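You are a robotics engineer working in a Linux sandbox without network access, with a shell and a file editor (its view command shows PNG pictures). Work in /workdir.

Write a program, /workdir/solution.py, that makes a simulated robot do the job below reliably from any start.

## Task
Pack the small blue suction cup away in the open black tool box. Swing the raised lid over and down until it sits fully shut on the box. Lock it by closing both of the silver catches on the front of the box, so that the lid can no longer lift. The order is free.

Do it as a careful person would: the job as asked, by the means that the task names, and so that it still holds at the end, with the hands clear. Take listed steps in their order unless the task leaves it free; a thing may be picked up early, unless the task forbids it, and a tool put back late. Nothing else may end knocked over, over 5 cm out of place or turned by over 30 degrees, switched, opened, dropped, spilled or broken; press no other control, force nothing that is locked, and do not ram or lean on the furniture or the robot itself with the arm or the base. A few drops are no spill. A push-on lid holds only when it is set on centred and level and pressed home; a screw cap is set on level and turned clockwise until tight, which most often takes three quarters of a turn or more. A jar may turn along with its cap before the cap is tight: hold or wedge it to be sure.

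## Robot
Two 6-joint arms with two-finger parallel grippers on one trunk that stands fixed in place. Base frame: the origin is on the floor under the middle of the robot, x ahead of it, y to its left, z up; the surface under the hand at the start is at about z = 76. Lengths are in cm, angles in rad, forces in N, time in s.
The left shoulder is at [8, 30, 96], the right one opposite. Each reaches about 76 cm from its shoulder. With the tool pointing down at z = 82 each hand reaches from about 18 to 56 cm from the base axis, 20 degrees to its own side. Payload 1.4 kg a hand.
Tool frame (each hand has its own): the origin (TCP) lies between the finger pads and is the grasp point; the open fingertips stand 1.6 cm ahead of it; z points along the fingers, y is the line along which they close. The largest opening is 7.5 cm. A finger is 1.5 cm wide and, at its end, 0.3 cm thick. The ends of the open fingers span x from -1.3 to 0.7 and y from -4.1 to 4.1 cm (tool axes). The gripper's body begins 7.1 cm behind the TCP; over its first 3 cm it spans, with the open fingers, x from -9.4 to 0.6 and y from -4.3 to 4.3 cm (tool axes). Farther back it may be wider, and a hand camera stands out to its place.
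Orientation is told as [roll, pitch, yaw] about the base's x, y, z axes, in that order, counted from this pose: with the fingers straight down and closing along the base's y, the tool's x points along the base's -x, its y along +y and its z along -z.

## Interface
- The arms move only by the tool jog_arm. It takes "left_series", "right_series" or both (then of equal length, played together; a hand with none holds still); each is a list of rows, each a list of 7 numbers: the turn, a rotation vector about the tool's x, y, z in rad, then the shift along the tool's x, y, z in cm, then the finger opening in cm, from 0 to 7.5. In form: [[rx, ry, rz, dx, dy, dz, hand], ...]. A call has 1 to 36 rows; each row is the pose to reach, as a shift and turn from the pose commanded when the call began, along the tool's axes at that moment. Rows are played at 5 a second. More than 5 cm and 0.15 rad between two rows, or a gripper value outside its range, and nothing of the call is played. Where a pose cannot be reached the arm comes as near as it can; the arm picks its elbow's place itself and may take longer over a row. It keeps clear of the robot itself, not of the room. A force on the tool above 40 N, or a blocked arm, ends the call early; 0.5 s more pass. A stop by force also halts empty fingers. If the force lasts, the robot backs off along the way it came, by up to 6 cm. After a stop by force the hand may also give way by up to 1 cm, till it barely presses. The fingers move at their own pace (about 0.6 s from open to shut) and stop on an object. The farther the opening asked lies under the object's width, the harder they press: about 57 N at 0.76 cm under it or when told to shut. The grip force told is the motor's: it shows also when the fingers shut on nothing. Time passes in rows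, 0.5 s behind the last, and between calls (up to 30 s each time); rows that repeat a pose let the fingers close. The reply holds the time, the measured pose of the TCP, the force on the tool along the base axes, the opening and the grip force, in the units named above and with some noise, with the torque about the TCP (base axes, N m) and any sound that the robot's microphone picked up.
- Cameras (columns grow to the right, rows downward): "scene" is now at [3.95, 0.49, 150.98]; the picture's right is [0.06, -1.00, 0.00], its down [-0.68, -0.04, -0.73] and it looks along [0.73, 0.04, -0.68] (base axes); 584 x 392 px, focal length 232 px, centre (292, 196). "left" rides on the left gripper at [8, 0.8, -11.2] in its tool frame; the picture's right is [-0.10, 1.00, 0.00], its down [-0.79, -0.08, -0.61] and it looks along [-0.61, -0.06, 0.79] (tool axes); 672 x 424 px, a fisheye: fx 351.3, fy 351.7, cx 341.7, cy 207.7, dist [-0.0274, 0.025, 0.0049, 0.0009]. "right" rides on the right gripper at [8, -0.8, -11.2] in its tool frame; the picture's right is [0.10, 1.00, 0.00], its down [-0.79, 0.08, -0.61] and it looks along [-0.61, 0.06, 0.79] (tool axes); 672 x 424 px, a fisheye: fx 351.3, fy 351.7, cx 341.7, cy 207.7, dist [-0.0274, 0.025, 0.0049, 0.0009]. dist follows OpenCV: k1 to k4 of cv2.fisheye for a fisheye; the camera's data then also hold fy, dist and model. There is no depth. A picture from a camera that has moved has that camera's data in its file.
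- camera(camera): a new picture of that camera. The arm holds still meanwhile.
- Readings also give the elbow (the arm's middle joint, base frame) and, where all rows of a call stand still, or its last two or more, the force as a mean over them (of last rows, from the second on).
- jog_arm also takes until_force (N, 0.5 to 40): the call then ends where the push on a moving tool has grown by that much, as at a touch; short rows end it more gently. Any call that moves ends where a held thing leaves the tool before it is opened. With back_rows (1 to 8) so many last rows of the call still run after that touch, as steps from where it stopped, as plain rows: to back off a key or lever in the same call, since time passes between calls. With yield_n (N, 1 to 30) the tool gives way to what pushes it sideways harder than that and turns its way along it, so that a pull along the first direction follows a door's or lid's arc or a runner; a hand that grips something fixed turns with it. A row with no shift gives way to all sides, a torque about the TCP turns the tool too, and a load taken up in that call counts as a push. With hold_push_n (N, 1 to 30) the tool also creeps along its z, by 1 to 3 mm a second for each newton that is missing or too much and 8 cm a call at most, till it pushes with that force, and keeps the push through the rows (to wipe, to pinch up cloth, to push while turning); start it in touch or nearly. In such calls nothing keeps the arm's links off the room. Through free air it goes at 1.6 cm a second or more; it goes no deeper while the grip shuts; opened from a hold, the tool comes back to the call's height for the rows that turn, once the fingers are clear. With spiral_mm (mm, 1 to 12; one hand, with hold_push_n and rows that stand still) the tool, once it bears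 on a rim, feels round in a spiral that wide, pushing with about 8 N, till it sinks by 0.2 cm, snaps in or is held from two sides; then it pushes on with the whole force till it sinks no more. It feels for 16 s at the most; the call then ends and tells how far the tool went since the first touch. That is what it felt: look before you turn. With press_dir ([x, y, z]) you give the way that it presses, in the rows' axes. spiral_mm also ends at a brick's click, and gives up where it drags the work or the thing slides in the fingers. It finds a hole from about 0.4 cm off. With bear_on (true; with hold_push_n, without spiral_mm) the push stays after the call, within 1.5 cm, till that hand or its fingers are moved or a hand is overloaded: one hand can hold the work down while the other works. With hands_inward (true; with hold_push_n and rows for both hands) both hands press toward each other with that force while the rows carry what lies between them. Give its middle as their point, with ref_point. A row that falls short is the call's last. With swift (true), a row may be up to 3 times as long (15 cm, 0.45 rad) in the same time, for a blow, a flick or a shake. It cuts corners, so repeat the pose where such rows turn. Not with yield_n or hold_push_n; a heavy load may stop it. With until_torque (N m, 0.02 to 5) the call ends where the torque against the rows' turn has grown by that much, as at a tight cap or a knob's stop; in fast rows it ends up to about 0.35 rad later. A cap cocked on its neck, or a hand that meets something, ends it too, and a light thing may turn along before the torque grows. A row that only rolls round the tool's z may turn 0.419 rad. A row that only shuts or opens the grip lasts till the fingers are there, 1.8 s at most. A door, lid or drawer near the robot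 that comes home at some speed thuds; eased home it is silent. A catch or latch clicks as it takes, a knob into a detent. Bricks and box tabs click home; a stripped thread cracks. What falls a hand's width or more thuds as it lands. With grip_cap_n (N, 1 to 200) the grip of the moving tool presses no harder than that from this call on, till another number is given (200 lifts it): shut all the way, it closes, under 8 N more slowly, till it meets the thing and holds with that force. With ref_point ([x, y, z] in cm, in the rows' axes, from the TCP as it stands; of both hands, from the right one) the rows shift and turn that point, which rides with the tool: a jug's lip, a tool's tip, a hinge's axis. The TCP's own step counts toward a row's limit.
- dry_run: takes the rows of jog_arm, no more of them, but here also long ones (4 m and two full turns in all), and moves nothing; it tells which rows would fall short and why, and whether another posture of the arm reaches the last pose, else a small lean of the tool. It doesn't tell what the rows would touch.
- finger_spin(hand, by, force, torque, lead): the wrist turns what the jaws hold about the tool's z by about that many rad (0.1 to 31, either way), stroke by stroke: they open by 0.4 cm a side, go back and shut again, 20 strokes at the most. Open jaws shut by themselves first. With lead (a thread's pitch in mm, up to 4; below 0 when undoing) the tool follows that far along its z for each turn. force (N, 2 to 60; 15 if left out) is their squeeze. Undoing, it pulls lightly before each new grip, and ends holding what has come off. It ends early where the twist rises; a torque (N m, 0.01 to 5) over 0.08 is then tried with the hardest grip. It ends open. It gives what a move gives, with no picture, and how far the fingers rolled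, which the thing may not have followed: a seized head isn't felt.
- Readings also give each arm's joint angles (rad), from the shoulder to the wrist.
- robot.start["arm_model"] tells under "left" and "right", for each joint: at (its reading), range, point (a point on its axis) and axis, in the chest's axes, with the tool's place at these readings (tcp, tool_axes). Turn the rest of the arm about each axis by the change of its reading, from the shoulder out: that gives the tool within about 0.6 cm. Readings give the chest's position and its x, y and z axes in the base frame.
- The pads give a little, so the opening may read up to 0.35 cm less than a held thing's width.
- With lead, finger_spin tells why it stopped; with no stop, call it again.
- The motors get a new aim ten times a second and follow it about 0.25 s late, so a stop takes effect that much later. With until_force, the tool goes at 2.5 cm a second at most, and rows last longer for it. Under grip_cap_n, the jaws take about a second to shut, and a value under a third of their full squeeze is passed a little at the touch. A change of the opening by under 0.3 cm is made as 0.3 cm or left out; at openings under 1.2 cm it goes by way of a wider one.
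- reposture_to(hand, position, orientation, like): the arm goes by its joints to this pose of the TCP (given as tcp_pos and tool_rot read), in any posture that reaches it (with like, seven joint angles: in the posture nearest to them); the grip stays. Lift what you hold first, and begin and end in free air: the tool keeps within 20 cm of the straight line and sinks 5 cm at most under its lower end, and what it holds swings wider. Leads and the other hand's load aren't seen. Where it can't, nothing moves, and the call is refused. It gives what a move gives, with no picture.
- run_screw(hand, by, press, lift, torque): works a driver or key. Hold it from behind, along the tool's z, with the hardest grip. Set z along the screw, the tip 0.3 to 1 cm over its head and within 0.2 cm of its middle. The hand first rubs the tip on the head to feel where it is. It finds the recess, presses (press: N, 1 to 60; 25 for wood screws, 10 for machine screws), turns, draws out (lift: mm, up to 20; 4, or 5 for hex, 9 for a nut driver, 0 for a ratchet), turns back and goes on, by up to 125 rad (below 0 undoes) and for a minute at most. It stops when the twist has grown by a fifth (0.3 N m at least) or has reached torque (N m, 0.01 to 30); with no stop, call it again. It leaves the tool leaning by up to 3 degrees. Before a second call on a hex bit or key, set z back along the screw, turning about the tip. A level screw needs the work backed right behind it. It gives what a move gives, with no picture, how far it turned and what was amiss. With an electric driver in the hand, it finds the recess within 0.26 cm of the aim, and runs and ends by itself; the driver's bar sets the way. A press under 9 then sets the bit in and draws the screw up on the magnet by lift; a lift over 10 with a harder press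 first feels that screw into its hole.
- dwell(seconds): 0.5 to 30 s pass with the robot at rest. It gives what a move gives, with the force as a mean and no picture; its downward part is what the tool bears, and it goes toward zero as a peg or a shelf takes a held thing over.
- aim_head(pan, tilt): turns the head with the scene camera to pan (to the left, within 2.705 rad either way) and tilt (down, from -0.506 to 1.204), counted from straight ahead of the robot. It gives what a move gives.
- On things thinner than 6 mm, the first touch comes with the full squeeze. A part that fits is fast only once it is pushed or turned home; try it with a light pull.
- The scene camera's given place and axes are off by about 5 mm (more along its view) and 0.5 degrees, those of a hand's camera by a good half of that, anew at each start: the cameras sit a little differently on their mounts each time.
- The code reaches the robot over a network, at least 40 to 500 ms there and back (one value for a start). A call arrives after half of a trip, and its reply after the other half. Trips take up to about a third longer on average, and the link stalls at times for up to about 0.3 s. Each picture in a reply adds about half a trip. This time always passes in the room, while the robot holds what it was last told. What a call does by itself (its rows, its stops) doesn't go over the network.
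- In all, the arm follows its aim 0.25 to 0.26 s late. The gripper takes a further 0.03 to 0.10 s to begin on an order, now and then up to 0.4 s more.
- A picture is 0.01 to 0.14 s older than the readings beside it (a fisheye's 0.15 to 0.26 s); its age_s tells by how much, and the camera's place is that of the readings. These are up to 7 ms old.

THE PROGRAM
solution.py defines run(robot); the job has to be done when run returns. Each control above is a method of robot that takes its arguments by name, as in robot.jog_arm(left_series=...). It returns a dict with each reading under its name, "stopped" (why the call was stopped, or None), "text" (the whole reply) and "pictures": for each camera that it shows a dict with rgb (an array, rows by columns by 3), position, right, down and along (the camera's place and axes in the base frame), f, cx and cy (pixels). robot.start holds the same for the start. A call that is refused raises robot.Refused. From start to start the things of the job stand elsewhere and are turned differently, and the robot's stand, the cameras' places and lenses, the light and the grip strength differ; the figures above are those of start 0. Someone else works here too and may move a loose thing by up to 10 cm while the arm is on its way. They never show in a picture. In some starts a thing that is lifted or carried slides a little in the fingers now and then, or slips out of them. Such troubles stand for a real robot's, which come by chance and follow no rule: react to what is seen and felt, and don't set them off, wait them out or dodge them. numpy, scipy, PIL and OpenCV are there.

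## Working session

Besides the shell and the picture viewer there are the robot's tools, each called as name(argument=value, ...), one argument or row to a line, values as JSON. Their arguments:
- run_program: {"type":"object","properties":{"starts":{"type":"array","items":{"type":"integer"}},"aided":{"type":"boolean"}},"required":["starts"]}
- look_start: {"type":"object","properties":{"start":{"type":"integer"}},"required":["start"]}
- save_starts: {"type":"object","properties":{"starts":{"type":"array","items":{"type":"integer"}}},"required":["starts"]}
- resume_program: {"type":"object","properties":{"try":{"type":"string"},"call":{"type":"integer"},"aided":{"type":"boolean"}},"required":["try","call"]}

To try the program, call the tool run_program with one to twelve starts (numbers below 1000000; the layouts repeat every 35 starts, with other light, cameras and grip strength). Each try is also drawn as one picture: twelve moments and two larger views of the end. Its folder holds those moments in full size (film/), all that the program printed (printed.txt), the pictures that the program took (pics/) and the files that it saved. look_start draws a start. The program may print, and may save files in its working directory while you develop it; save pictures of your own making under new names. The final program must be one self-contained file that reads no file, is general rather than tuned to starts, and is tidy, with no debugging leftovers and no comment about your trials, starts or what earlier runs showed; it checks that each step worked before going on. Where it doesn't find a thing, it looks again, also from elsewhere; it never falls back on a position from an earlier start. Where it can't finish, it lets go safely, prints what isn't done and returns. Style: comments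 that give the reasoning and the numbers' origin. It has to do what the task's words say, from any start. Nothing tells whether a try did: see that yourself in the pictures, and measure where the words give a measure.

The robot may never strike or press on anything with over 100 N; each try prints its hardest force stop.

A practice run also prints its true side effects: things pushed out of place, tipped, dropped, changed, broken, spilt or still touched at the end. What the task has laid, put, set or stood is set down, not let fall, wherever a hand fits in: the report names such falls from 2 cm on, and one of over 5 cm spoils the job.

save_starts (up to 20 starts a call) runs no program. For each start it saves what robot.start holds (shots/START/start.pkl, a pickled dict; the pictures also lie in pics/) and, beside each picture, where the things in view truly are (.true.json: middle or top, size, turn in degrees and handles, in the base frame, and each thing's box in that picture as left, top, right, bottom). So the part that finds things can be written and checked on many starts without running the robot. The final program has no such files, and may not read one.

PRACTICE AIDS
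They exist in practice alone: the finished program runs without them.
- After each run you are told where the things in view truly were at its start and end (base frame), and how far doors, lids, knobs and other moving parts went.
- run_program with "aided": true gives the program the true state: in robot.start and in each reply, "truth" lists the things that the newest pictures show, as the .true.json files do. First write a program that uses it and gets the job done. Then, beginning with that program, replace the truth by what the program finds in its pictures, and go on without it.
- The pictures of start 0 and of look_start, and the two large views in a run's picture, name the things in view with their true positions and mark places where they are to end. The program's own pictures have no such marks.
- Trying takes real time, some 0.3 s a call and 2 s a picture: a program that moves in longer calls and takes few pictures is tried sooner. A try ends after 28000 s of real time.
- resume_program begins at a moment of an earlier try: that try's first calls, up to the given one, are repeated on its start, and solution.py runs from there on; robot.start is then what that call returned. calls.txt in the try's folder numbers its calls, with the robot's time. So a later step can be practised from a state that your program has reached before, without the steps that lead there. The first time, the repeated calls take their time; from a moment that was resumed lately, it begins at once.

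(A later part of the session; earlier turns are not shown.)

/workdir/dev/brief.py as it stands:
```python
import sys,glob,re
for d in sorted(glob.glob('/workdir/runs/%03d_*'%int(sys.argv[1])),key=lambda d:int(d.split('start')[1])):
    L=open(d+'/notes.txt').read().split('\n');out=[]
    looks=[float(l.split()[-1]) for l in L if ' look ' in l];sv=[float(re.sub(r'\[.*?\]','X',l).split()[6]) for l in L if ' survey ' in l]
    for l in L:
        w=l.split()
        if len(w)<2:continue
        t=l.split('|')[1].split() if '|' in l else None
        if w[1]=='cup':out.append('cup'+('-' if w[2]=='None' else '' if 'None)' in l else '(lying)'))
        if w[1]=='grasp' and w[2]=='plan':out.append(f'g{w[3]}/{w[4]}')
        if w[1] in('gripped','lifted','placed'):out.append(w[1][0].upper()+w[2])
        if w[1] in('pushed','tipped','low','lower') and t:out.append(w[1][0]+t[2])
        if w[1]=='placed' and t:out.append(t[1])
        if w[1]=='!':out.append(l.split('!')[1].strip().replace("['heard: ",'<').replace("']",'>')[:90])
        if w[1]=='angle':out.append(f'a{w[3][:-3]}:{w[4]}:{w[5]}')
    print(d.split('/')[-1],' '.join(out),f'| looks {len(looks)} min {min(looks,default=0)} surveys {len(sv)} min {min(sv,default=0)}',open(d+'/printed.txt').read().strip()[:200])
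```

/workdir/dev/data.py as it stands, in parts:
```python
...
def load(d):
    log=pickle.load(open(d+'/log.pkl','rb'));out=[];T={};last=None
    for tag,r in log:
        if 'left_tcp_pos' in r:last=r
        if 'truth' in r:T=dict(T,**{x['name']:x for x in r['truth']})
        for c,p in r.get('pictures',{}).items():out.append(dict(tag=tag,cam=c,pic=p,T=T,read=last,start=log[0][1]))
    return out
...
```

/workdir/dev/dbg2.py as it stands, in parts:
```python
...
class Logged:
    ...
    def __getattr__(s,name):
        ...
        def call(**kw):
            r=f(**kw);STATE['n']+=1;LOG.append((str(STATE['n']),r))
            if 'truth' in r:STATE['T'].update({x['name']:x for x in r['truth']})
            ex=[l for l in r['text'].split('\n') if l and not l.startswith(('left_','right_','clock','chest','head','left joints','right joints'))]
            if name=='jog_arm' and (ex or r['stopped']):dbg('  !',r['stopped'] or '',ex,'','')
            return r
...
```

run_program(
  starts=[51,52,53,55,57,58,59,60,61,62,63,65],
  aided=true,
)

```text
start 51: the program ran to its end; ended at 160 s after 89 calls; force stops 1, the hardest at 40 N; side effects: tool box was pushed out of place; picture: runs/014_start51/film.png
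truly, at the start (base frame, cm): suction cup middle [40.5, 26.8, 78.1], turned -157.0 degrees; tool box middle [54.7, -13.9, 82.1], turned 178.0 degrees; tool box lid middle [54.2, -31.3, 97.9], turned to 105.0 degrees (shut 0.0, open 105.0); tool box left catch middle [66.3, -0.4, 85.4], turned to 100.0 degrees (shut 0.0, open 100.0); tool box right catch middle [43.9, 0.2, 85.4], turned to 100.0 degrees (shut 0.0, open 100.0); picture frame strut middle [57.5, -67.6, 79.8], turned to 0.0 degrees (shut -88.0, open 0.0); picture frame middle [65.3, -67.6, 81.8], turned 90.0 degrees
truly, at the end (base frame, cm): tool box middle [55.7, -8.9, 82.2], turned 177.0 degrees; tool box lid middle [55.7, -8.6, 92.6], turned to -0.0 degrees (shut 0.0, open 105.0); tool box left catch middle [67.5, 1.7, 88.6], turned to 0.0 degrees (shut 0.0, open 100.0); tool box right catch middle [45.1, 2.9, 88.6], turned to 0.0 degrees (shut 0.0, open 100.0); picture frame middle [65.3, -67.6, 81.8], turned 90.0 degrees
truly, parts that move: tool box lid turns from 0 (shut) to 105 (open) degrees: 105 at the start, -0 to 105 on the way, -0 at the end; tool box left catch turns from 0 (shut) to 100 (open) degrees: 100 at the start, -0 to 100 on the way, 0 at the end; tool box right catch turns from 0 (shut) to 100 (open) degrees: 100 at the start, -0 to 100 on the way, 0 at the end; picture frame strut turns from -88 (shut) to 0 (open) degrees: 0 at the start, 0 to 0 on the way, 0 at the end; screwdriver swivel cap turns from 0 (shut) to 360 (open) degrees: -0 at the start, -0 to -0 on the way, -0 at the end

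start 52: the program ran to its end; ended at 166 s after 90 calls; force stops 0; side effects: none; picture: runs/014_start52/film.png
truly, at the start (base frame, cm): suction cup middle [36.0, 16.9, 78.1], turned 147.0 degrees; tool box middle [53.8, -7.5, 82.1], turned -179.0 degrees; tool box lid middle [54.0, -24.9, 97.9], turned to 105.0 degrees (shut 0.0, open 105.0); tool box left catch middle [64.8, 6.5, 85.4], turned to 100.0 degrees (shut 0.0, open 100.0); tool box right catch middle [42.4, 6.2, 85.4], turned to 100.0 degrees (shut 0.0, open 100.0); picture frame strut middle [57.5, -67.6, 79.8], turned to 0.0 degrees (shut -88.0, open 0.0); picture frame middle [65.3, -67.6, 81.8], turned 90.0 degrees
truly, at the end (base frame, cm): tool box middle [53.8, -6.9, 82.2], turned -179.0 degrees; tool box lid middle [53.8, -6.6, 92.6], turned to -0.0 degrees (shut 0.0, open 105.0); tool box left catch middle [64.8, 4.5, 88.6], turned to 0.0 degrees (shut 0.0, open 100.0); tool box right catch middle [42.4, 4.1, 88.6], turned to 0.0 degrees (shut 0.0, open 100.0)
truly, parts that move: tool box lid turns from 0 (shut) to 105 (open) degrees: 105 at the start, -0 to 105 on the way, -0 at the end; tool box left catch turns from 0 (shut) to 100 (open) degrees: 100 at the start, -0 to 100 on the way, 0 at the end; tool box right catch turns from 0 (shut) to 100 (open) degrees: 100 at the start, -0 to 100 on the way, 0 at the end; picture frame strut turns from -88 (shut) to 0 (open) degrees: 0 at the start, 0 to 0 on the way, 0 at the end; screwdriver swivel cap turns from 0 (shut) to 360 (open) degrees: -0 at the start, -0 to -0 on the way, -0 at the end

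start 53: the program ran to its end; ended at 155 s after 87 calls; force stops 0; side effects: none; picture: runs/014_start53/film.png
truly, at the start (base frame, cm): suction cup middle [50.2, 8.7, 78.1], turned 65.0 degrees; tool box middle [57.0, -10.0, 82.1], turned -180.0 degrees; tool box lid middle [57.0, -27.4, 97.9], turned to 105.0 degrees (shut 0.0, open 105.0); tool box left catch middle [68.2, 3.8, 85.4], turned to 100.0 degrees (shut 0.0, open 100.0); tool box right catch middle [45.8, 3.8, 85.4], turned to 100.0 degrees (shut 0.0, open 100.0); picture frame strut middle [57.5, -72.6, 79.8], turned to 0.0 degrees (shut -88.0, open 0.0); picture frame middle [65.3, -72.6, 81.8], turned 90.0 degrees; warming plate middle [78.5, 50.0, 79.4], turned 90.0 degrees
truly, at the end (base frame, cm): tool box middle [57.2, -9.0, 82.2], turned -180.0 degrees; tool box lid middle [57.2, -8.6, 92.6], turned to -0.0 degrees (shut 0.0, open 105.0); tool box left catch middle [68.4, 2.3, 88.6], turned to 0.0 degrees (shut 0.0, open 100.0); tool box right catch middle [46.0, 2.3, 88.6], turned to 0.0 degrees (shut 0.0, open 100.0); picture frame strut middle [57.5, -72.6, 79.8], turned to 0.0 degrees (shut -88.0, open 0.0)
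truly, parts that move: tool box lid turns from 0 (shut) to 105 (open) degrees: 105 at the start, -0 to 105 on the way, -0 at the end; tool box left catch turns from 0 (shut) to 100 (open) degrees: 100 at the start, -0 to 100 on the way, 0 at the end; tool box right catch turns from 0 (shut) to 100 (open) degrees: 100 at the start, -0 to 100 on the way, 0 at the end; picture frame strut turns from -88 (shut) to 0 (open) degrees: 0 at the start, 0 to 0 on the way, 0 at the end; screwdriver swivel cap turns from 0 (shut) to 360 (open) degrees: -0 at the start, -0 to -0 on the way, -0 at the end

start 55: the program ran to its end; ended at 198 s after 106 calls; force stops 0; side effects: none; picture: runs/014_start55/film.png
truly, at the start (base frame, cm): suction cup middle [53.4, 23.1, 78.1], turned 1.0 degrees; tool box middle [62.0, -10.0, 82.1], turned -180.0 degrees; tool box lid middle [62.0, -27.4, 97.9], turned to 105.0 degrees (shut 0.0, open 105.0); tool box left catch middle [73.2, 3.8, 85.4], turned to 100.0 degrees (shut 0.0, open 100.0); tool box right catch middle [50.8, 3.8, 85.4], turned to 100.0 degrees (shut 0.0, open 100.0); picture frame strut middle [62.5, -72.6, 79.8], turned to 0.0 degrees (shut -88.0, open 0.0)
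truly, at the end (base frame, cm): tool box middle [62.2, -9.6, 82.2], turned 180.0 degrees; tool box lid middle [62.2, -9.3, 92.6], turned to -0.0 degrees (shut 0.0, open 105.0); tool box left catch middle [73.4, 1.6, 88.6], turned to 0.1 degrees (shut 0.0, open 100.0); tool box right catch middle [51.0, 1.7, 88.6], turned to 0.0 degrees (shut 0.0, open 100.0); picture frame strut middle [62.5, -72.6, 79.8], turned to 0.0 degrees (shut -88.0, open 0.0)
truly, parts that move: tool box lid turns from 0 (shut) to 105 (open) degrees: 105 at the start, -0 to 105 on the way, -0 at the end; tool box left catch turns from 0 (shut) to 100 (open) degrees: 100 at the start, 0.1 to 100 on the way, 0.1 at the end; tool box right catch turns from 0 (shut) to 100 (open) degrees: 100 at the start, -0 to 100 on the way, 0 at the end; picture frame strut turns from -88 (shut) to 0 (open) degrees: 0 at the start, 0 to 0 on the way, 0 at the end; screwdriver swivel cap turns from 0 (shut) to 360 (open) degrees: -0 at the start, -0 to -0 on the way, -0 at the end

start 57: the program ran to its end; ended at 156 s after 91 calls; force stops 0; side effects: none; picture: runs/014_start57/film.png
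truly, at the start (base frame, cm): suction cup middle [63.6, 17.8, 78.1], turned 26.0 degrees; tool box middle [62.0, 0.0, 82.1], turned -180.0 degrees; tool box lid middle [62.0, -17.4, 97.9], turned to 105.0 degrees (shut 0.0, open 105.0); tool box left catch middle [73.2, 13.8, 85.4], turned to 100.0 degrees (shut 0.0, open 100.0); tool box right catch middle [50.8, 13.8, 85.4], turned to 100.0 degrees (shut 0.0, open 100.0); picture frame strut middle [62.5, -62.6, 79.8], turned to 0.0 degrees (shut -88.0, open 0.0)
truly, at the end (base frame, cm): tool box middle [61.8, 2.0, 82.2], turned -179.0 degrees; tool box lid middle [61.8, 2.3, 92.6], turned to -0.0 degrees (shut 0.0, open 105.0); tool box left catch middle [72.8, 13.4, 88.6], turned to 0.0 degrees (shut 0.0, open 100.0); tool box right catch middle [50.4, 13.0, 88.6], turned to 0.0 degrees (shut 0.0, open 100.0); picture frame strut middle [62.5, -62.6, 79.8], turned to 0.0 degrees (shut -88.0, open 0.0)
truly, parts that move: tool box lid turns from 0 (shut) to 105 (open) degrees: 105 at the start, -0 to 105 on the way, -0 at the end; tool box left catch turns from 0 (shut) to 100 (open) degrees: 100 at the start, -0 to 100 on the way, 0 at the end; tool box right catch turns from 0 (shut) to 100 (open) degrees: 100 at the start, 0 to 100 on the way, 0 at the end; picture frame strut turns from -88 (shut) to 0 (open) degrees: 0 at the start, 0 to 0 on the way, 0 at the end; screwdriver swivel cap turns from 0 (shut) to 360 (open) degrees: -0 at the start, -0 to -0 on the way, -0 at the end

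start 58: the program ran to its end; ended at 179 s after 93 calls; force stops 0; side effects: none; picture: runs/014_start58/film.png
truly, at the start (base frame, cm): suction cup middle [48.5, 13.9, 78.1], turned -60.0 degrees; tool box middle [57.0, -5.0, 82.1], turned -180.0 degrees; tool box lid middle [57.0, -22.4, 97.9], turned to 105.0 degrees (shut 0.0, open 105.0); tool box left catch middle [68.2, 8.8, 85.4], turned to 100.0 degrees (shut 0.0, open 100.0); tool box right catch middle [45.8, 8.8, 85.4], turned to 100.0 degrees (shut 0.0, open 100.0); picture frame strut middle [57.5, -67.6, 79.8], turned to 0.0 degrees (shut -88.0, open 0.0)
truly, at the end (base frame, cm): tool box middle [57.0, -4.6, 82.2], turned -180.0 degrees; tool box lid middle [57.0, -4.2, 92.6], turned to -0.0 degrees (shut 0.0, open 105.0); tool box left catch middle [68.2, 6.7, 88.6], turned to 0.1 degrees (shut 0.0, open 100.0); tool box right catch middle [45.8, 6.6, 88.6], turned to 0.0 degrees (shut 0.0, open 100.0); picture frame strut middle [57.5, -67.6, 79.8], turned to 0.0 degrees (shut -88.0, open 0.0)
truly, parts that move: tool box lid turns from 0 (shut) to 105 (open) degrees: 105 at the start, -0 to 105 on the way, -0 at the end; tool box left catch turns from 0 (shut) to 100 (open) degrees: 100 at the start, 0.1 to 100 on the way, 0.1 at the end; tool box right catch turns from 0 (shut) to 100 (open) degrees: 100 at the start, -0 to 100 on the way, 0 at the end; picture frame strut turns from -88 (shut) to 0 (open) degrees: 0 at the start, 0 to 0 on the way, 0 at the end; screwdriver swivel cap turns from 0 (shut) to 360 (open) degrees: -0 at the start, -0 to -0 on the way, -0 at the end

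start 59: the program ran to its end; ended at 147 s after 88 calls; force stops 0; side effects: none; picture: runs/014_start59/film.png
truly, at the start (base frame, cm): suction cup middle [45.9, 5.8, 78.1], turned 18.0 degrees; tool box middle [56.1, -10.4, 82.1], turned -174.0 degrees; tool box lid middle [58.0, -27.7, 97.9], turned to 105.0 degrees (shut 0.0, open 105.0); tool box left catch middle [65.8, 4.6, 85.4], turned to 100.0 degrees (shut 0.0, open 100.0); tool box right catch middle [43.5, 2.2, 85.4], turned to 100.0 degrees (shut 0.0, open 100.0); picture frame strut middle [52.5, -72.6, 79.8], turned to 0.0 degrees (shut -88.0, open 0.0); picture frame middle [60.3, -72.6, 81.8], turned 90.0 degrees; warming plate middle [73.5, 50.0, 79.4], turned 90.0 degrees
truly, at the end (base frame, cm): tool box middle [56.0, -9.7, 82.2], turned -173.0 degrees; tool box lid middle [56.0, -9.4, 92.6], turned to -0.0 degrees (shut 0.0, open 105.0); tool box left catch middle [65.7, 2.8, 88.6], turned to 0.1 degrees (shut 0.0, open 100.0); tool box right catch middle [43.5, 0.1, 88.6], turned to 0.0 degrees (shut 0.0, open 100.0); picture frame strut middle [52.5, -72.6, 79.8], turned to 0.0 degrees (shut -88.0, open 0.0); picture frame middle [60.3, -72.6, 81.8], turned 90.0 degrees; volume key middle [81.2, -50.8, 76.3], turned 67.0 degrees; sim card middle [83.0, -45.5, 76.2], turned 92.0 degrees
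truly, parts that move: tool box lid turns from 0 (shut) to 105 (open) degrees: 105 at the start, -0 to 105 on the way, -0 at the end; tool box left catch turns from 0 (shut) to 100 (open) degrees: 100 at the start, 0.1 to 100 on the way, 0.1 at the end; tool box right catch turns from 0 (shut) to 100 (open) degrees: 100 at the start, 0 to 100 on the way, 0 at the end; picture frame strut turns from -88 (shut) to 0 (open) degrees: 0 at the start, 0 to 0 on the way, 0 at the end

start 60: the program ran to its end; ended at 176 s after 93 calls; force stops 0; side effects: tool box was pushed out of place; picture: runs/014_start60/film.png
truly, at the start (base frame, cm): suction cup middle [51.0, 15.9, 78.1], turned -52.0 degrees; tool box middle [57.0, -10.0, 82.1], turned -180.0 degrees; tool box lid middle [57.0, -27.4, 97.9], turned to 105.0 degrees (shut 0.0, open 105.0); tool box left catch middle [68.2, 3.8, 85.4], turned to 100.0 degrees (shut 0.0, open 100.0); tool box right catch middle [45.8, 3.8, 85.4], turned to 100.0 degrees (shut 0.0, open 100.0); picture frame strut middle [57.5, -72.6, 79.8], turned to 0.0 degrees (shut -88.0, open 0.0); picture frame middle [65.3, -72.6, 81.8], turned 90.0 degrees; warming plate middle [78.5, 50.0, 79.4], turned 90.0 degrees
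truly, at the end (base frame, cm): tool box middle [57.1, 2.4, 82.2], turned 177.0 degrees; tool box lid middle [57.1, 2.8, 92.6], turned to -0.0 degrees (shut 0.0, open 105.0); tool box left catch middle [68.7, 13.2, 88.6], turned to 0.0 degrees (shut 0.0, open 100.0); tool box right catch middle [46.4, 14.2, 88.6], turned to 0.0 degrees (shut 0.0, open 100.0); picture frame strut middle [57.5, -72.6, 79.8], turned to 0.0 degrees (shut -88.0, open 0.0); warming plate middle [78.5, 50.0, 79.4], turned 90.0 degrees
truly, parts that move: tool box lid turns from 0 (shut) to 105 (open) degrees: 105 at the start, -0 to 105 on the way, -0 at the end; tool box left catch turns from 0 (shut) to 100 (open) degrees: 100 at the start, -0 to 100 on the way, 0 at the end; tool box right catch turns from 0 (shut) to 100 (open) degrees: 100 at the start, -0 to 100 on the way, 0 at the end; picture frame strut turns from -88 (shut) to 0 (open) degrees: 0 at the start, 0 to 0 on the way, 0 at the end; screwdriver swivel cap turns from 0 (shut) to 360 (open) degrees: -0 at the start, -0 to -0 on the way, -0 at the end

start 61: the program ran to its end; ended at 158 s after 93 calls; force stops 0; side effects: tool box was pushed out of place; picture: runs/014_start61/film.png
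truly, at the start (base frame, cm): suction cup middle [46.6, 19.4, 78.1], turned -162.0 degrees; tool box middle [56.4, -7.6, 82.1], turned -179.0 degrees; tool box lid middle [56.6, -25.0, 97.9], turned to 105.0 degrees (shut 0.0, open 105.0); tool box left catch middle [67.4, 6.4, 85.4], turned to 100.0 degrees (shut 0.0, open 100.0); tool box right catch middle [45.0, 6.1, 85.4], turned to 100.0 degrees (shut 0.0, open 100.0); picture frame strut middle [57.5, -67.6, 79.8], turned to 0.0 degrees (shut -88.0, open 0.0); picture frame middle [65.3, -67.6, 81.8], turned 90.0 degrees
truly, at the end (base frame, cm): tool box middle [57.2, 2.2, 82.2], turned -177.0 degrees; tool box lid middle [57.1, 2.5, 92.6], turned to -0.0 degrees (shut 0.0, open 105.0); tool box left catch middle [67.8, 14.0, 88.6], turned to 0.0 degrees (shut 0.0, open 100.0); tool box right catch middle [45.4, 12.8, 88.6], turned to 0.0 degrees (shut 0.0, open 100.0); picture frame strut middle [57.5, -67.6, 79.8], turned to 0.0 degrees (shut -88.0, open 0.0); picture frame middle [65.3, -67.6, 81.8], turned 90.0 degrees
truly, parts that move: tool box lid turns from 0 (shut) to 105 (open) degrees: 105 at the start, -0 to 105 on the way, -0 at the end; tool box left catch turns from 0 (shut) to 100 (open) degrees: 100 at the start, -0 to 100 on the way, 0 at the end; tool box right catch turns from 0 (shut) to 100 (open) degrees: 100 at the start, -0 to 100 on the way, 0 at the end; picture frame strut turns from -88 (shut) to 0 (open) degrees: 0 at the start, 0 to 0 on the way, 0 at the end; screwdriver swivel cap turns from 0 (shut) to 360 (open) degrees: -0 at the start, -0 to -0 on the way, -0 at the end

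start 62: the program ran to its end; ended at 184 s after 89 calls; force stops 0; side effects: none; picture: runs/014_start62/film.png
truly, at the start (base frame, cm): suction cup middle [46.8, 22.7, 78.1], turned 33.0 degrees; tool box middle [55.7, -4.9, 82.1], turned -180.0 degrees; tool box lid middle [55.8, -22.3, 97.9], turned to 105.0 degrees (shut 0.0, open 105.0); tool box left catch middle [66.8, 9.0, 85.4], turned to 100.0 degrees (shut 0.0, open 100.0); tool box right catch middle [44.4, 8.9, 85.4], turned to 100.0 degrees (shut 0.0, open 100.0); picture frame strut middle [57.5, -67.6, 79.8], turned to 0.0 degrees (shut -88.0, open 0.0)
truly, at the end (base frame, cm): tool box middle [55.6, -4.1, 82.2], turned -179.0 degrees; tool box lid middle [55.6, -3.7, 92.6], turned to -0.0 degrees (shut 0.0, open 105.0); tool box left catch middle [66.6, 7.3, 88.6], turned to 0.0 degrees (shut 0.0, open 100.0); tool box right catch middle [44.2, 7.0, 88.6], turned to 0.0 degrees (shut 0.0, open 100.0); picture frame strut middle [57.5, -67.6, 79.8], turned to 0.0 degrees (shut -88.0, open 0.0)
truly, parts that move: tool box lid turns from 0 (shut) to 105 (open) degrees: 105 at the start, -0 to 105 on the way, -0 at the end; tool box left catch turns from 0 (shut) to 100 (open) degrees: 100 at the start, -0 to 100 on the way, 0 at the end; tool box right catch turns from 0 (shut) to 100 (open) degrees: 100 at the start, -0 to 100 on the way, 0 at the end; picture frame strut turns from -88 (shut) to 0 (open) degrees: 0 at the start, 0 to 0 on the way, 0 at the end; screwdriver swivel cap turns from 0 (shut) to 360 (open) degrees: -0 at the start, -0 to -0 on the way, -0 at the end

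start 63: the program ran to its end; ended at 163 s after 93 calls; force stops 0; side effects: none; picture: runs/014_start63/film.png
truly, at the start (base frame, cm): suction cup middle [48.5, 8.2, 78.1], turned 38.0 degrees; tool box middle [57.2, -14.4, 82.1], turned -176.0 degrees; tool box lid middle [58.3, -31.8, 97.9], turned to 105.0 degrees (shut 0.0, open 105.0); tool box left catch middle [67.5, 0.1, 85.4], turned to 100.0 degrees (shut 0.0, open 100.0); tool box right catch middle [45.1, -1.3, 85.4], turned to 100.0 degrees (shut 0.0, open 100.0); picture frame strut middle [57.5, -67.6, 79.8], turned to 0.0 degrees (shut -88.0, open 0.0); picture frame middle [65.3, -67.6, 81.8], turned 90.0 degrees
truly, at the end (base frame, cm): tool box middle [57.1, -13.1, 82.2], turned -175.0 degrees; tool box lid middle [57.0, -12.8, 92.6], turned to -0.0 degrees (shut 0.0, open 105.0); tool box left catch middle [67.2, -0.9, 88.6], turned to 0.0 degrees (shut 0.0, open 100.0); tool box right catch middle [44.9, -2.9, 88.6], turned to 0.0 degrees (shut 0.0, open 100.0); picture frame strut middle [57.5, -67.6, 79.8], turned to 0.0 degrees (shut -88.0, open 0.0); picture frame middle [65.3, -67.6, 81.8], turned 90.0 degrees
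truly, parts that move: tool box lid turns from 0 (shut) to 105 (open) degrees: 105 at the start, -0 to 105 on the way, -0 at the end; tool box left catch turns from 0 (shut) to 100 (open) degrees: 100 at the start, 0 to 100 on the way, 0 at the end; tool box right catch turns from 0 (shut) to 100 (open) degrees: 100 at the start, 0 to 100 on the way, 0 at the end; picture frame strut turns from -88 (shut) to 0 (open) degrees: 0 at the start, 0 to 0 on the way, 0 at the end; screwdriver swivel cap turns from 0 (shut) to 360 (open) degrees: -0 at the start, -0 to -0 on the way, -0 at the end; sprung arm of the tweezers turns from 4 (shut) to 0 (open) degrees: 4.2 at the start, 4.2 to 4.2 on the way, 4.2 at the end

start 65: the program ran to its end; ended at 180 s after 111 calls; force stops 0; side effects: none; picture: runs/014_start65/film.png
truly, at the start (base frame, cm): suction cup middle [47.9, 21.9, 78.1], turned 105.0 degrees; tool box middle [62.0, -5.0, 82.1], turned -180.0 degrees; tool box lid middle [62.0, -22.4, 97.9], turned to 105.0 degrees (shut 0.0, open 105.0); tool box left catch middle [73.2, 8.8, 85.4], turned to 100.0 degrees (shut 0.0, open 100.0); tool box right catch middle [50.8, 8.8, 85.4], turned to 100.0 degrees (shut 0.0, open 100.0); picture frame strut middle [62.5, -67.6, 79.8], turned to 0.0 degrees (shut -88.0, open 0.0)
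truly, at the end (base frame, cm): tool box middle [62.2, -4.7, 82.2], turned 179.0 degrees; tool box lid middle [62.2, -4.3, 92.6], turned to -0.0 degrees (shut 0.0, open 105.0); tool box left catch middle [73.5, 6.5, 88.6], turned to 0.0 degrees (shut 0.0, open 100.0); tool box right catch middle [51.1, 6.7, 88.6], turned to 0.0 degrees (shut 0.0, open 100.0); picture frame strut middle [62.5, -67.6, 79.8], turned to 0.0 degrees (shut -88.0, open 0.0)
truly, parts that move: tool box lid turns from 0 (shut) to 105 (open) degrees: 105 at the start, -0 to 105 on the way, -0 at the end; tool box left catch turns from 0 (shut) to 100 (open) degrees: 100 at the start, -0 to 100 on the way, 0 at the end; tool box right catch turns from 0 (shut) to 100 (open) degrees: 100 at the start, -0 to 100 on the way, 0 at the end; picture frame strut turns from -88 (shut) to 0 (open) degrees: 0 at the start, 0 to 0 on the way, 0 at the end; screwdriver swivel cap turns from 0 (shut) to 360 (open) degrees: -0 at the start, -0 to -0 on the way, -0 at the end
```

```bash
cd /workdir/dev; python brief.py 14
```

```text
014_start51 cup- cup g48/1.45 cup cup G1.41 L1.41 P1.44 [54.6,-13.9,78.6] stopped in row 1 (left hand): the force on the tool passed its limit at 40 N (the readings ['stops so far: 1, the hardest at 40 N> cup ['stops so far: 1, the hardest at 40 N> ['stops so far: 1, the hardest at 40 N> ['stops so far: 1, the hardest at 40 N> ['stops so far: 1, the hardest at 40 N> ['stops so far: 1, the hardest at 40 N> ['stops so far: 1, the hardest at 40 N> ['stops so far: 1, the hardest at 40 N> ['stops so far: 1, the hardest at 40 N> ['stops so far: 1, the hardest at 40 N> ['stops so far: 1, the hardest at 40 N> p60.9 ['stops so far: 1, the hardest at 40 N> ['stops so far: 1, the hardest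 at 40 N> t45.5 ['stops so far: 1, the hardest at 40 N> ['stops so far: 1, the hardest at 40 N> l2.0 ['stops so far: 1, the hardest at 40 N> l1.6 ['stops so far: 1, the hardest at 40 N> ['stops so far: 1, the hardest at 40 N> ['stops so far: 1, the hardest at 40 N> ['stops so far: 1, the hardest at 40 N> ['stops so far: 1, the hardest at 40 N> ['stops so far: 1, the hardest at 40 N> ['stops so far: 1, the hardest at 40 N> ['stops so far: 1, the hardest at 40 N> ['stops so far: 1, the hardest at 40 N> ['stops so far: 1, the hardest at 40 N> ['stops so far: 1, the hardest at 40 N> <click', 'stops so far: 1, the hardest at 40 N> ['stops so far: 1, the hardest at 40 N> ['stops so far: 1, the hardest at 40 N> ['stops so far: 1, the hardest at 40 N> ['stops so far: 1, the hardest at 40 N> ['stops so far: 1, the hardest at 40 N> ['stops so far: 1, the hardest at 40 N> ['stops so far: 1, the hardest at 40 N> ['stops so far: 1, the hardest at 40 N> ['stops so far: 1, the hardest at 40 N> <click', 'stops so far: 1, the hardest at 40 N> ['stops so far: 1, the hardest at 40 N> ['stops so far: 1, the hardest at 40 N> a95:27:0.24 a85:27:0.56 ['stops so far: 1, the hardest at 40 N> ['stops so far: 1, the hardest at 40 N> | looks 9 min 0.65 surveys 5 min 0.74 
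014_start52 cup- cup g48/1.62 cup cup G1.36 L1.36 P1.36 [52.7,-7.5,78.5] cup p63.7 t47.8 l1.7 l1.4 <click> <click> a35:27:0.19 a70:27:0.53 | looks 9 min 0.64 surveys 5 min 0.75 
014_start53 cup g48/1.41 cup cup G1.41 L1.41 P1.41 [56.3,-10.2,78.5] cup p61.6 t43.5 l2.3 l1.5 <click> <click> a25:27:0.33 a35:27:0.42 | looks 8 min 0.65 surveys 5 min 0.75 
014_start55 cup- cup g55/1.81 cup cup cup- cup g48/1.80 cup cup G1.45 L1.45 P1.45 [60.6,-9.4,78.5] cup p64.6 t46.7 l2.7 l1.3 <thud> <click> <click> a35:27:0.26 a70:27:0.41 | looks 13 min 0.64 surveys 6 min 0.72 
014_start57 cup g40/1.56 cup cup G1.44 L1.44 P1.44 [61.7,-0.2,78.7] cup p62.0 t45.6 l2.2 l1.4 <thud> <click> <click> a30:27:0.28 a35:27:0.38 | looks 8 min 0.64 surveys 5 min 0.79 
014_start58 cup- cup g48/1.43 cup cup G1.45 L1.45 P1.44 [57.0,-4.8,78.5] cup p63.5 t47.6 l1.5 l1.3 <click> <click> a35:27:0.25 a35:27:0.38 | looks 10 min 0.6 surveys 6 min 0.77 
014_start59 cup- cup g48/1.41 cup cup G1.42 L1.42 P1.42 [56.8,-9.7,78.5] cup p64.1 t47.3 l1.6 l1.2 <click> <click> a25:27:0.32 a35:27:0.40 | looks 9 min 0.65 surveys 5 min 0.79 
014_start60 cup- cup g48/1.38 cup cup G1.31 L1.31 P1.31 [56.5,-10.4,78.5] cup p60.4 t44.3 l2.1 l1.6 stopped in row 12 (left hand): the held thing left the tool; the commanded pose is now the <click> <click> a35:27:0.24 a35:27:0.38 | looks 9 min 0.66 surveys 6 min 0.71 
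014_start61 cup- cup g48/1.41 cup cup G1.37 L1.37 P1.39 [55.2,-8.3,78.5] cup p67.6 t48.2 l1.8 l1.4 stopped in row 7 (left hand): the held thing left the tool; the commanded pose is now the  <click> <click> a60:27:0.21 a35:27:0.38 | looks 9 min 0.67 surveys 6 min 0.7 
014_start62 cup- cup g48/1.52 cup cup G1.44 L1.44 P1.44 [57.0,-4.2,78.5] cup p62.3 t47.0 l1.4 l1.2 <click> <click> a25:27:0.31 a35:27:0.36 | looks 9 min 0.63 surveys 5 min 0.78 
014_start63 cup- cup g55/1.84 cup cup G1.44 L1.44 P1.44 [57.1,-14.5,78.5] cup p61.5 t44.9 l1.7 l1.4 <click> <click> a25:27:0.28 a85:27:0.51 | looks 9 min 0.64 surveys 5 min 0.79 
014_start65 cup- cup g48/1.33 cup cup cup- cup g48/1.59 cup cup G1.43 L1.43 P1.43 [61.8,-5.0,78.5] cup p62.3 t45.5 l2.2 l1.2 <click> <click> a95:27:0.32 a70:27:0.46 | looks 13 min 0.67 surveys 6 min 0.75 
```

```bash
cd /workdir/dev; sed -i "s/'right joints'))\]/'right joints','stops so far'))]/" dbg2.py; for s in 51 60 61; do echo == $s; grep -v "\['stops so far" ../runs/014_start$s/notes.txt | sed -n '/place plan/,/catch plan/p' | cut -c1-330; done; grep -n "force on the tool passed" ../runs/014_start51/notes.txt | cut -c1-400; grep -h "down |" ../runs/01[34]_*/notes.txt | wc -l
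```

```text
== 51
22 place plan 1.12 | [54.7,-13.9,82.1] [39.7,33.8,84.1] 105.0 100.0 100.0
25 survey 105.00 [ 54.07 -14.46] -1.31 252 0.78 0.28 [ 95.  91. -17.  96.]
30 placed 1.44 | [54.8,-14.0,82.2] [54.6,-13.9,78.6] 105.0 100.0 100.0
34 cup ([ 54.58 -14.15  81.89] None) | [54.8,-14.0,82.2] [54.6,-13.8,78.5] 105.0 100.0 100.0
39 look [ 0.04  0.98 -0.56] [-0.47  0.13 -0.79] 228 0.75
44 look [-0.12 -0.49  0.07] [ 0.08  0.19 -0.56] 174 0.69
46 survey 105.00 [ 54.43 -14.64] -1.54 397 0.78 0.24 [152. 147.  15. 149.]
50 pushed | [54.8,-14.0,82.2] [54.6,-13.8,78.5] 60.9 100.0 100.0
52 tipped | [54.8,-13.9,82.2] [54.6,-13.8,78.5] 45.5 100.0 100.0
54 low | [55.0,-13.7,82.2] [54.8,-13.6,78.5] 2.0 100.0 100.0
55 lower | [54.8,-13.3,82.2] [54.6,-13.2,78.5] 1.6 100.0 100.0
58 down | [55.7,-8.9,82.2] [55.5,-8.8,78.5] -0.0 100.0 100.0
60 survey 0.00 [55.13 -9.3 ] -3.07 229 0.74 5.71 [ 79. -19.  50. -62.  16. -21. -37.  17.]
61 catch plan 4.90 | [55.7,-8.9,82.2] [55.5,-8.8,78.5] -0.0 100.0 100.0
== 60
25 place plan 1.12 | [57.0,-10.0,82.1] [50.3,22.8,84.5] 105.0 100.0 100.0
28 survey 105.00 [57.4  -9.56] 0.24 262 0.77 0.42 [97. 15. 55. 97.]
33 placed 1.31 | [57.0,-10.0,82.1] [56.5,-10.4,78.5] 105.0 100.0 100.0
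37 cup ([57.87 -9.69 81.03] None) | [57.0,-10.0,82.2] [56.5,-10.4,78.5] 105.0 100.0 100.0
42 look [-0.54  0.48 -0.57] [-0.32 -0.16  0.07] 237 0.80
47 look [-0.56 -0.83  0.07] [-0.23  0.1  -0.33] 175 0.67
49 survey 105.00 [57.49 -9.65] -0.04 386 0.78 0.23 [147.  37. 137. 136.]
52 pushed | [57.0,-10.0,82.2] [56.5,-10.4,78.5] 60.4 100.0 100.0
54 tipped | [57.0,-10.0,82.2] [56.5,-10.3,78.5] 44.3 100.0 100.0
56 low | [57.2,-9.6,82.2] [56.7,-10.0,78.5] 2.1 100.0 100.0
57 lower | [57.2,-9.5,82.2] [56.6,-9.8,78.5] 1.6 100.0 100.0
60 down | [58.3,-3.2,82.2] [57.7,-3.5,78.5] 1.4 100.0 100.0
62 survey 0.00 [58.79 -2.63] -1.53 166 0.72 7.84 [ 54.  53.   3. -28.  -8.  -6. -22. -53.]
63 catch plan 4.40 | [58.3,-3.1,82.2] [57.7,-3.4,78.5] 1.5 100.0 100.0
== 61
25 place plan 1.20 | [56.4,-7.6,82.1] [46.7,26.4,83.9] 105.0 100.0 100.0
28 survey 105.00 [56.16 -9.06] 0.69 251 0.75 0.34 [ 88.   9. -16.  87.]
30 placed 1.39 | [56.4,-7.6,82.2] [55.2,-8.3,78.5] 105.0 100.0 100.0
34 cup ([56.47 -8.85 80.84] None) | [56.4,-7.6,82.2] [55.1,-8.3,78.5] 105.0 100.0 100.0
39 look [-0.4   0.65 -0.67] [-1.12  0.28  0.13] 230 0.80
44 look [-0.37 -0.15 -0.01] [-0.41 -0.58 -0.06] 178 0.72
46 survey 105.00 [56.13 -9.11] 0.41 366 0.77 0.29 [134.  35.  63. 134.]
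49 pushed | [56.4,-7.6,82.2] [55.1,-8.3,78.5] 67.6 100.0 100.0
51 tipped | [56.4,-7.6,82.2] [55.1,-8.3,78.5] 48.2 100.0 100.0
53 low | [56.4,-7.5,82.2] [55.2,-8.2,78.5] 1.8 100.0 100.0
54 lower | [56.3,-7.1,82.2] [55.1,-7.8,78.5] 1.4 100.0 100.0
57 down | [57.4,-0.8,82.2] [56.2,-1.5,78.5] 1.3 100.0 100.0
59 survey 0.00 [57.86 -2.05] 1.64 187 0.70 7.44 [ 57. -13.  55. -45. -15. -52. -16. -11.]
60 catch plan 4.82 | [57.4,-0.7,82.2] [56.2,-1.5,78.5] 1.7 100.0 100.0
18:31   ! stopped in row 1 (left hand): the force on the tool passed its limit at 40 N (the readings are from after the stop); the commanded pose is now the measured one ['stops so far: 1, the hardest at 40 N', 'stopped in row 1 (left hand): the force on the tool passed its limit at 40 N (the readings are from after the stop); the commanded pose is now the measured one']  
20
```

View /workdir/runs/014_start60/film.png

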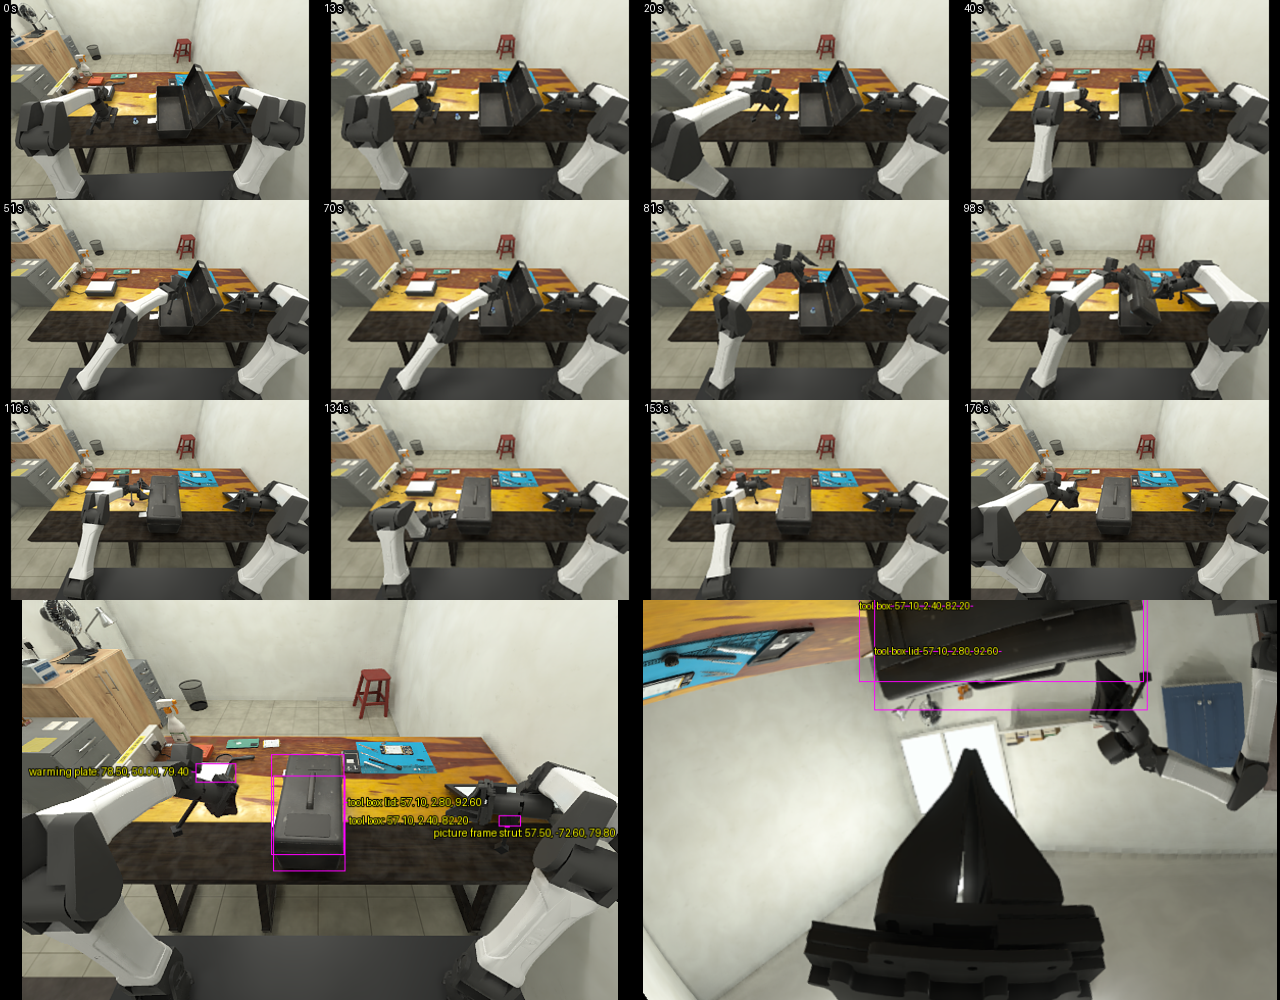

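```bash
cd /workdir/dev; cat > t20.py <<'E'
import pickle,glob,sys,numpy as np
for d in sorted(sum((glob.glob('/workdir/runs/'+a) for a in sys.argv[1:]),[])):
    log=dict((t,r) for t,r in pickle.load(open(d+'/log.pkl','rb')) if t.isdigit())
    N={l.split()[1]:(int(l.split()[0]),l.split('|')[-1].split()) for l in open(d+'/notes.txt') if len(l.split())>1 and l.split()[1] in('placed','low','lower','down','tipped')}
    f=lambda n:f"{log[str(n)]['left_contact_force'][2]:5.1f}@{log[str(n)]['left_tcp_pos'][2]:.1f}" if 'left_contact_force' in log[str(n)] else '-'
    p=N['placed'][0];l=N['low'][0];y=lambda k:eval(N[k][1][0])[1]
    print(d[-7:],'place',*[f(n) for n in range(p-3,p+1)],'| lid',*[f(n) for n in range(l-1,l+4)],'drag',round(y('down')-y('tipped'),1))
E
python t20.py '013*' '014*'
```

```text
start38 place  -0.1@95.6 -   0.4@83.9   3.5@81.5 | lid  -1.2@96.9  -2.6@93.6  -2.8@93.4  -1.0@94.7  -2.0@94.4 drag 0.5
start39 place   1.1@95.1 -   3.1@82.8   2.8@80.9 | lid  -1.3@96.5  -1.6@93.0  -2.7@92.9  -1.9@93.7  -3.5@94.4 drag 0.6
start42 place  -1.2@94.0 -   1.4@82.0   1.5@80.1 | lid  -1.3@95.4  -0.6@92.7  -0.7@92.7  -0.5@92.7  -1.7@93.5 drag 0.9
start46 place   4.0@79.8   5.4@79.7   8.7@79.7   9.8@79.6 | lid  -1.6@95.3  -2.6@92.4  -2.5@92.2  -2.8@92.8  -0.3@93.7 drag 0.5
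start49 place   3.4@79.6   6.1@79.5   6.5@79.5   7.4@79.5 | lid  -0.4@95.9  -3.0@92.8  -3.1@92.8  -1.4@93.3  -1.3@94.3 drag 0.8
start50 place -   0.6@83.0   2.0@81.0   2.3@80.6 | lid  -0.9@96.2  -1.3@93.0  -2.5@92.9  -1.7@92.8  -0.5@93.7 drag 1.3
start56 place -   3.6@82.1   4.5@80.0   4.2@80.0 | lid  -0.7@95.9  -1.3@92.6  -3.2@92.7  -1.1@93.0  -2.1@93.9 drag 0.6
start64 place -  -0.4@82.3   3.6@80.6   2.9@80.6 | lid  -2.2@96.6  -1.8@93.2  -3.5@93.0  -0.4@93.2  -2.5@93.2 drag 0.7
start51 place   2.0@79.8   6.8@79.7  10.5@79.6  10.7@79.5 | lid  -0.9@96.1  -0.6@92.9   0.2@92.7  -1.0@92.8  -1.5@92.6 drag 5.0
start52 place -   0.8@82.4   2.8@80.3   1.6@80.2 | lid  -1.1@95.6  -1.0@92.4  -0.9@92.4  -2.6@93.5  -1.1@93.6 drag 0.6
start53 place  -1.8@97.1 -   1.6@84.4  -0.5@82.5 | lid  -0.4@97.6  -1.9@94.3  -1.3@94.1  -1.4@94.1  -1.3@95.3 drag 1.0
start55 place   1.1@80.1   2.7@80.1   2.9@80.1   3.5@80.0 | lid  -1.6@95.7  -2.1@93.9  -1.9@93.5  -2.7@94.8  -1.6@95.0 drag 0.4
start57 place  -1.3@94.6 -   0.9@82.1   1.0@79.6 | lid  -1.9@96.0  -0.5@93.1  -1.8@92.9  -1.9@92.9  -2.7@93.9 drag 2.0
start58 place -   0.9@81.7   0.4@80.2   1.6@80.1 | lid  -0.9@95.7  -1.2@92.5  -2.2@92.4  -1.7@93.3  -1.0@94.1 drag 0.4
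start59 place -   1.4@81.4  -0.2@79.7   1.7@79.2 | lid  -1.1@95.3  -0.5@92.1  -3.6@92.1  -2.2@93.4   1.3@93.7 drag 0.7
start60 place   1.9@78.9   1.7@78.9   5.0@78.8   4.7@78.8 | lid  -0.3@95.4   0.0@92.4  -0.7@92.3  -0.1@92.3  -2.3@92.4 drag 6.8
start61 place   0.9@94.6 -   1.0@81.9   3.2@80.0 | lid  -1.9@94.0  -1.3@92.5  -0.9@92.4  -1.6@92.4  -2.5@92.4 drag 6.8
start62 place   2.5@79.5   5.1@79.4   5.8@79.4   5.8@79.4 | lid  -1.0@96.0  -1.2@92.3  -1.7@92.4  -2.1@93.2  -3.2@93.8 drag 0.8
start63 place   2.2@81.0   3.9@81.0   5.3@80.9   3.6@80.9 | lid  -1.7@96.5  -2.1@93.1  -2.0@93.1  -0.9@92.9  -1.5@94.6 drag 1.2
start65 place   4.7@80.1   2.1@80.0   2.8@80.0   4.6@80.0 | lid  -1.5@95.4  -2.8@92.9  -1.5@92.6  -2.2@93.6  -1.5@93.5 drag 0.4
```

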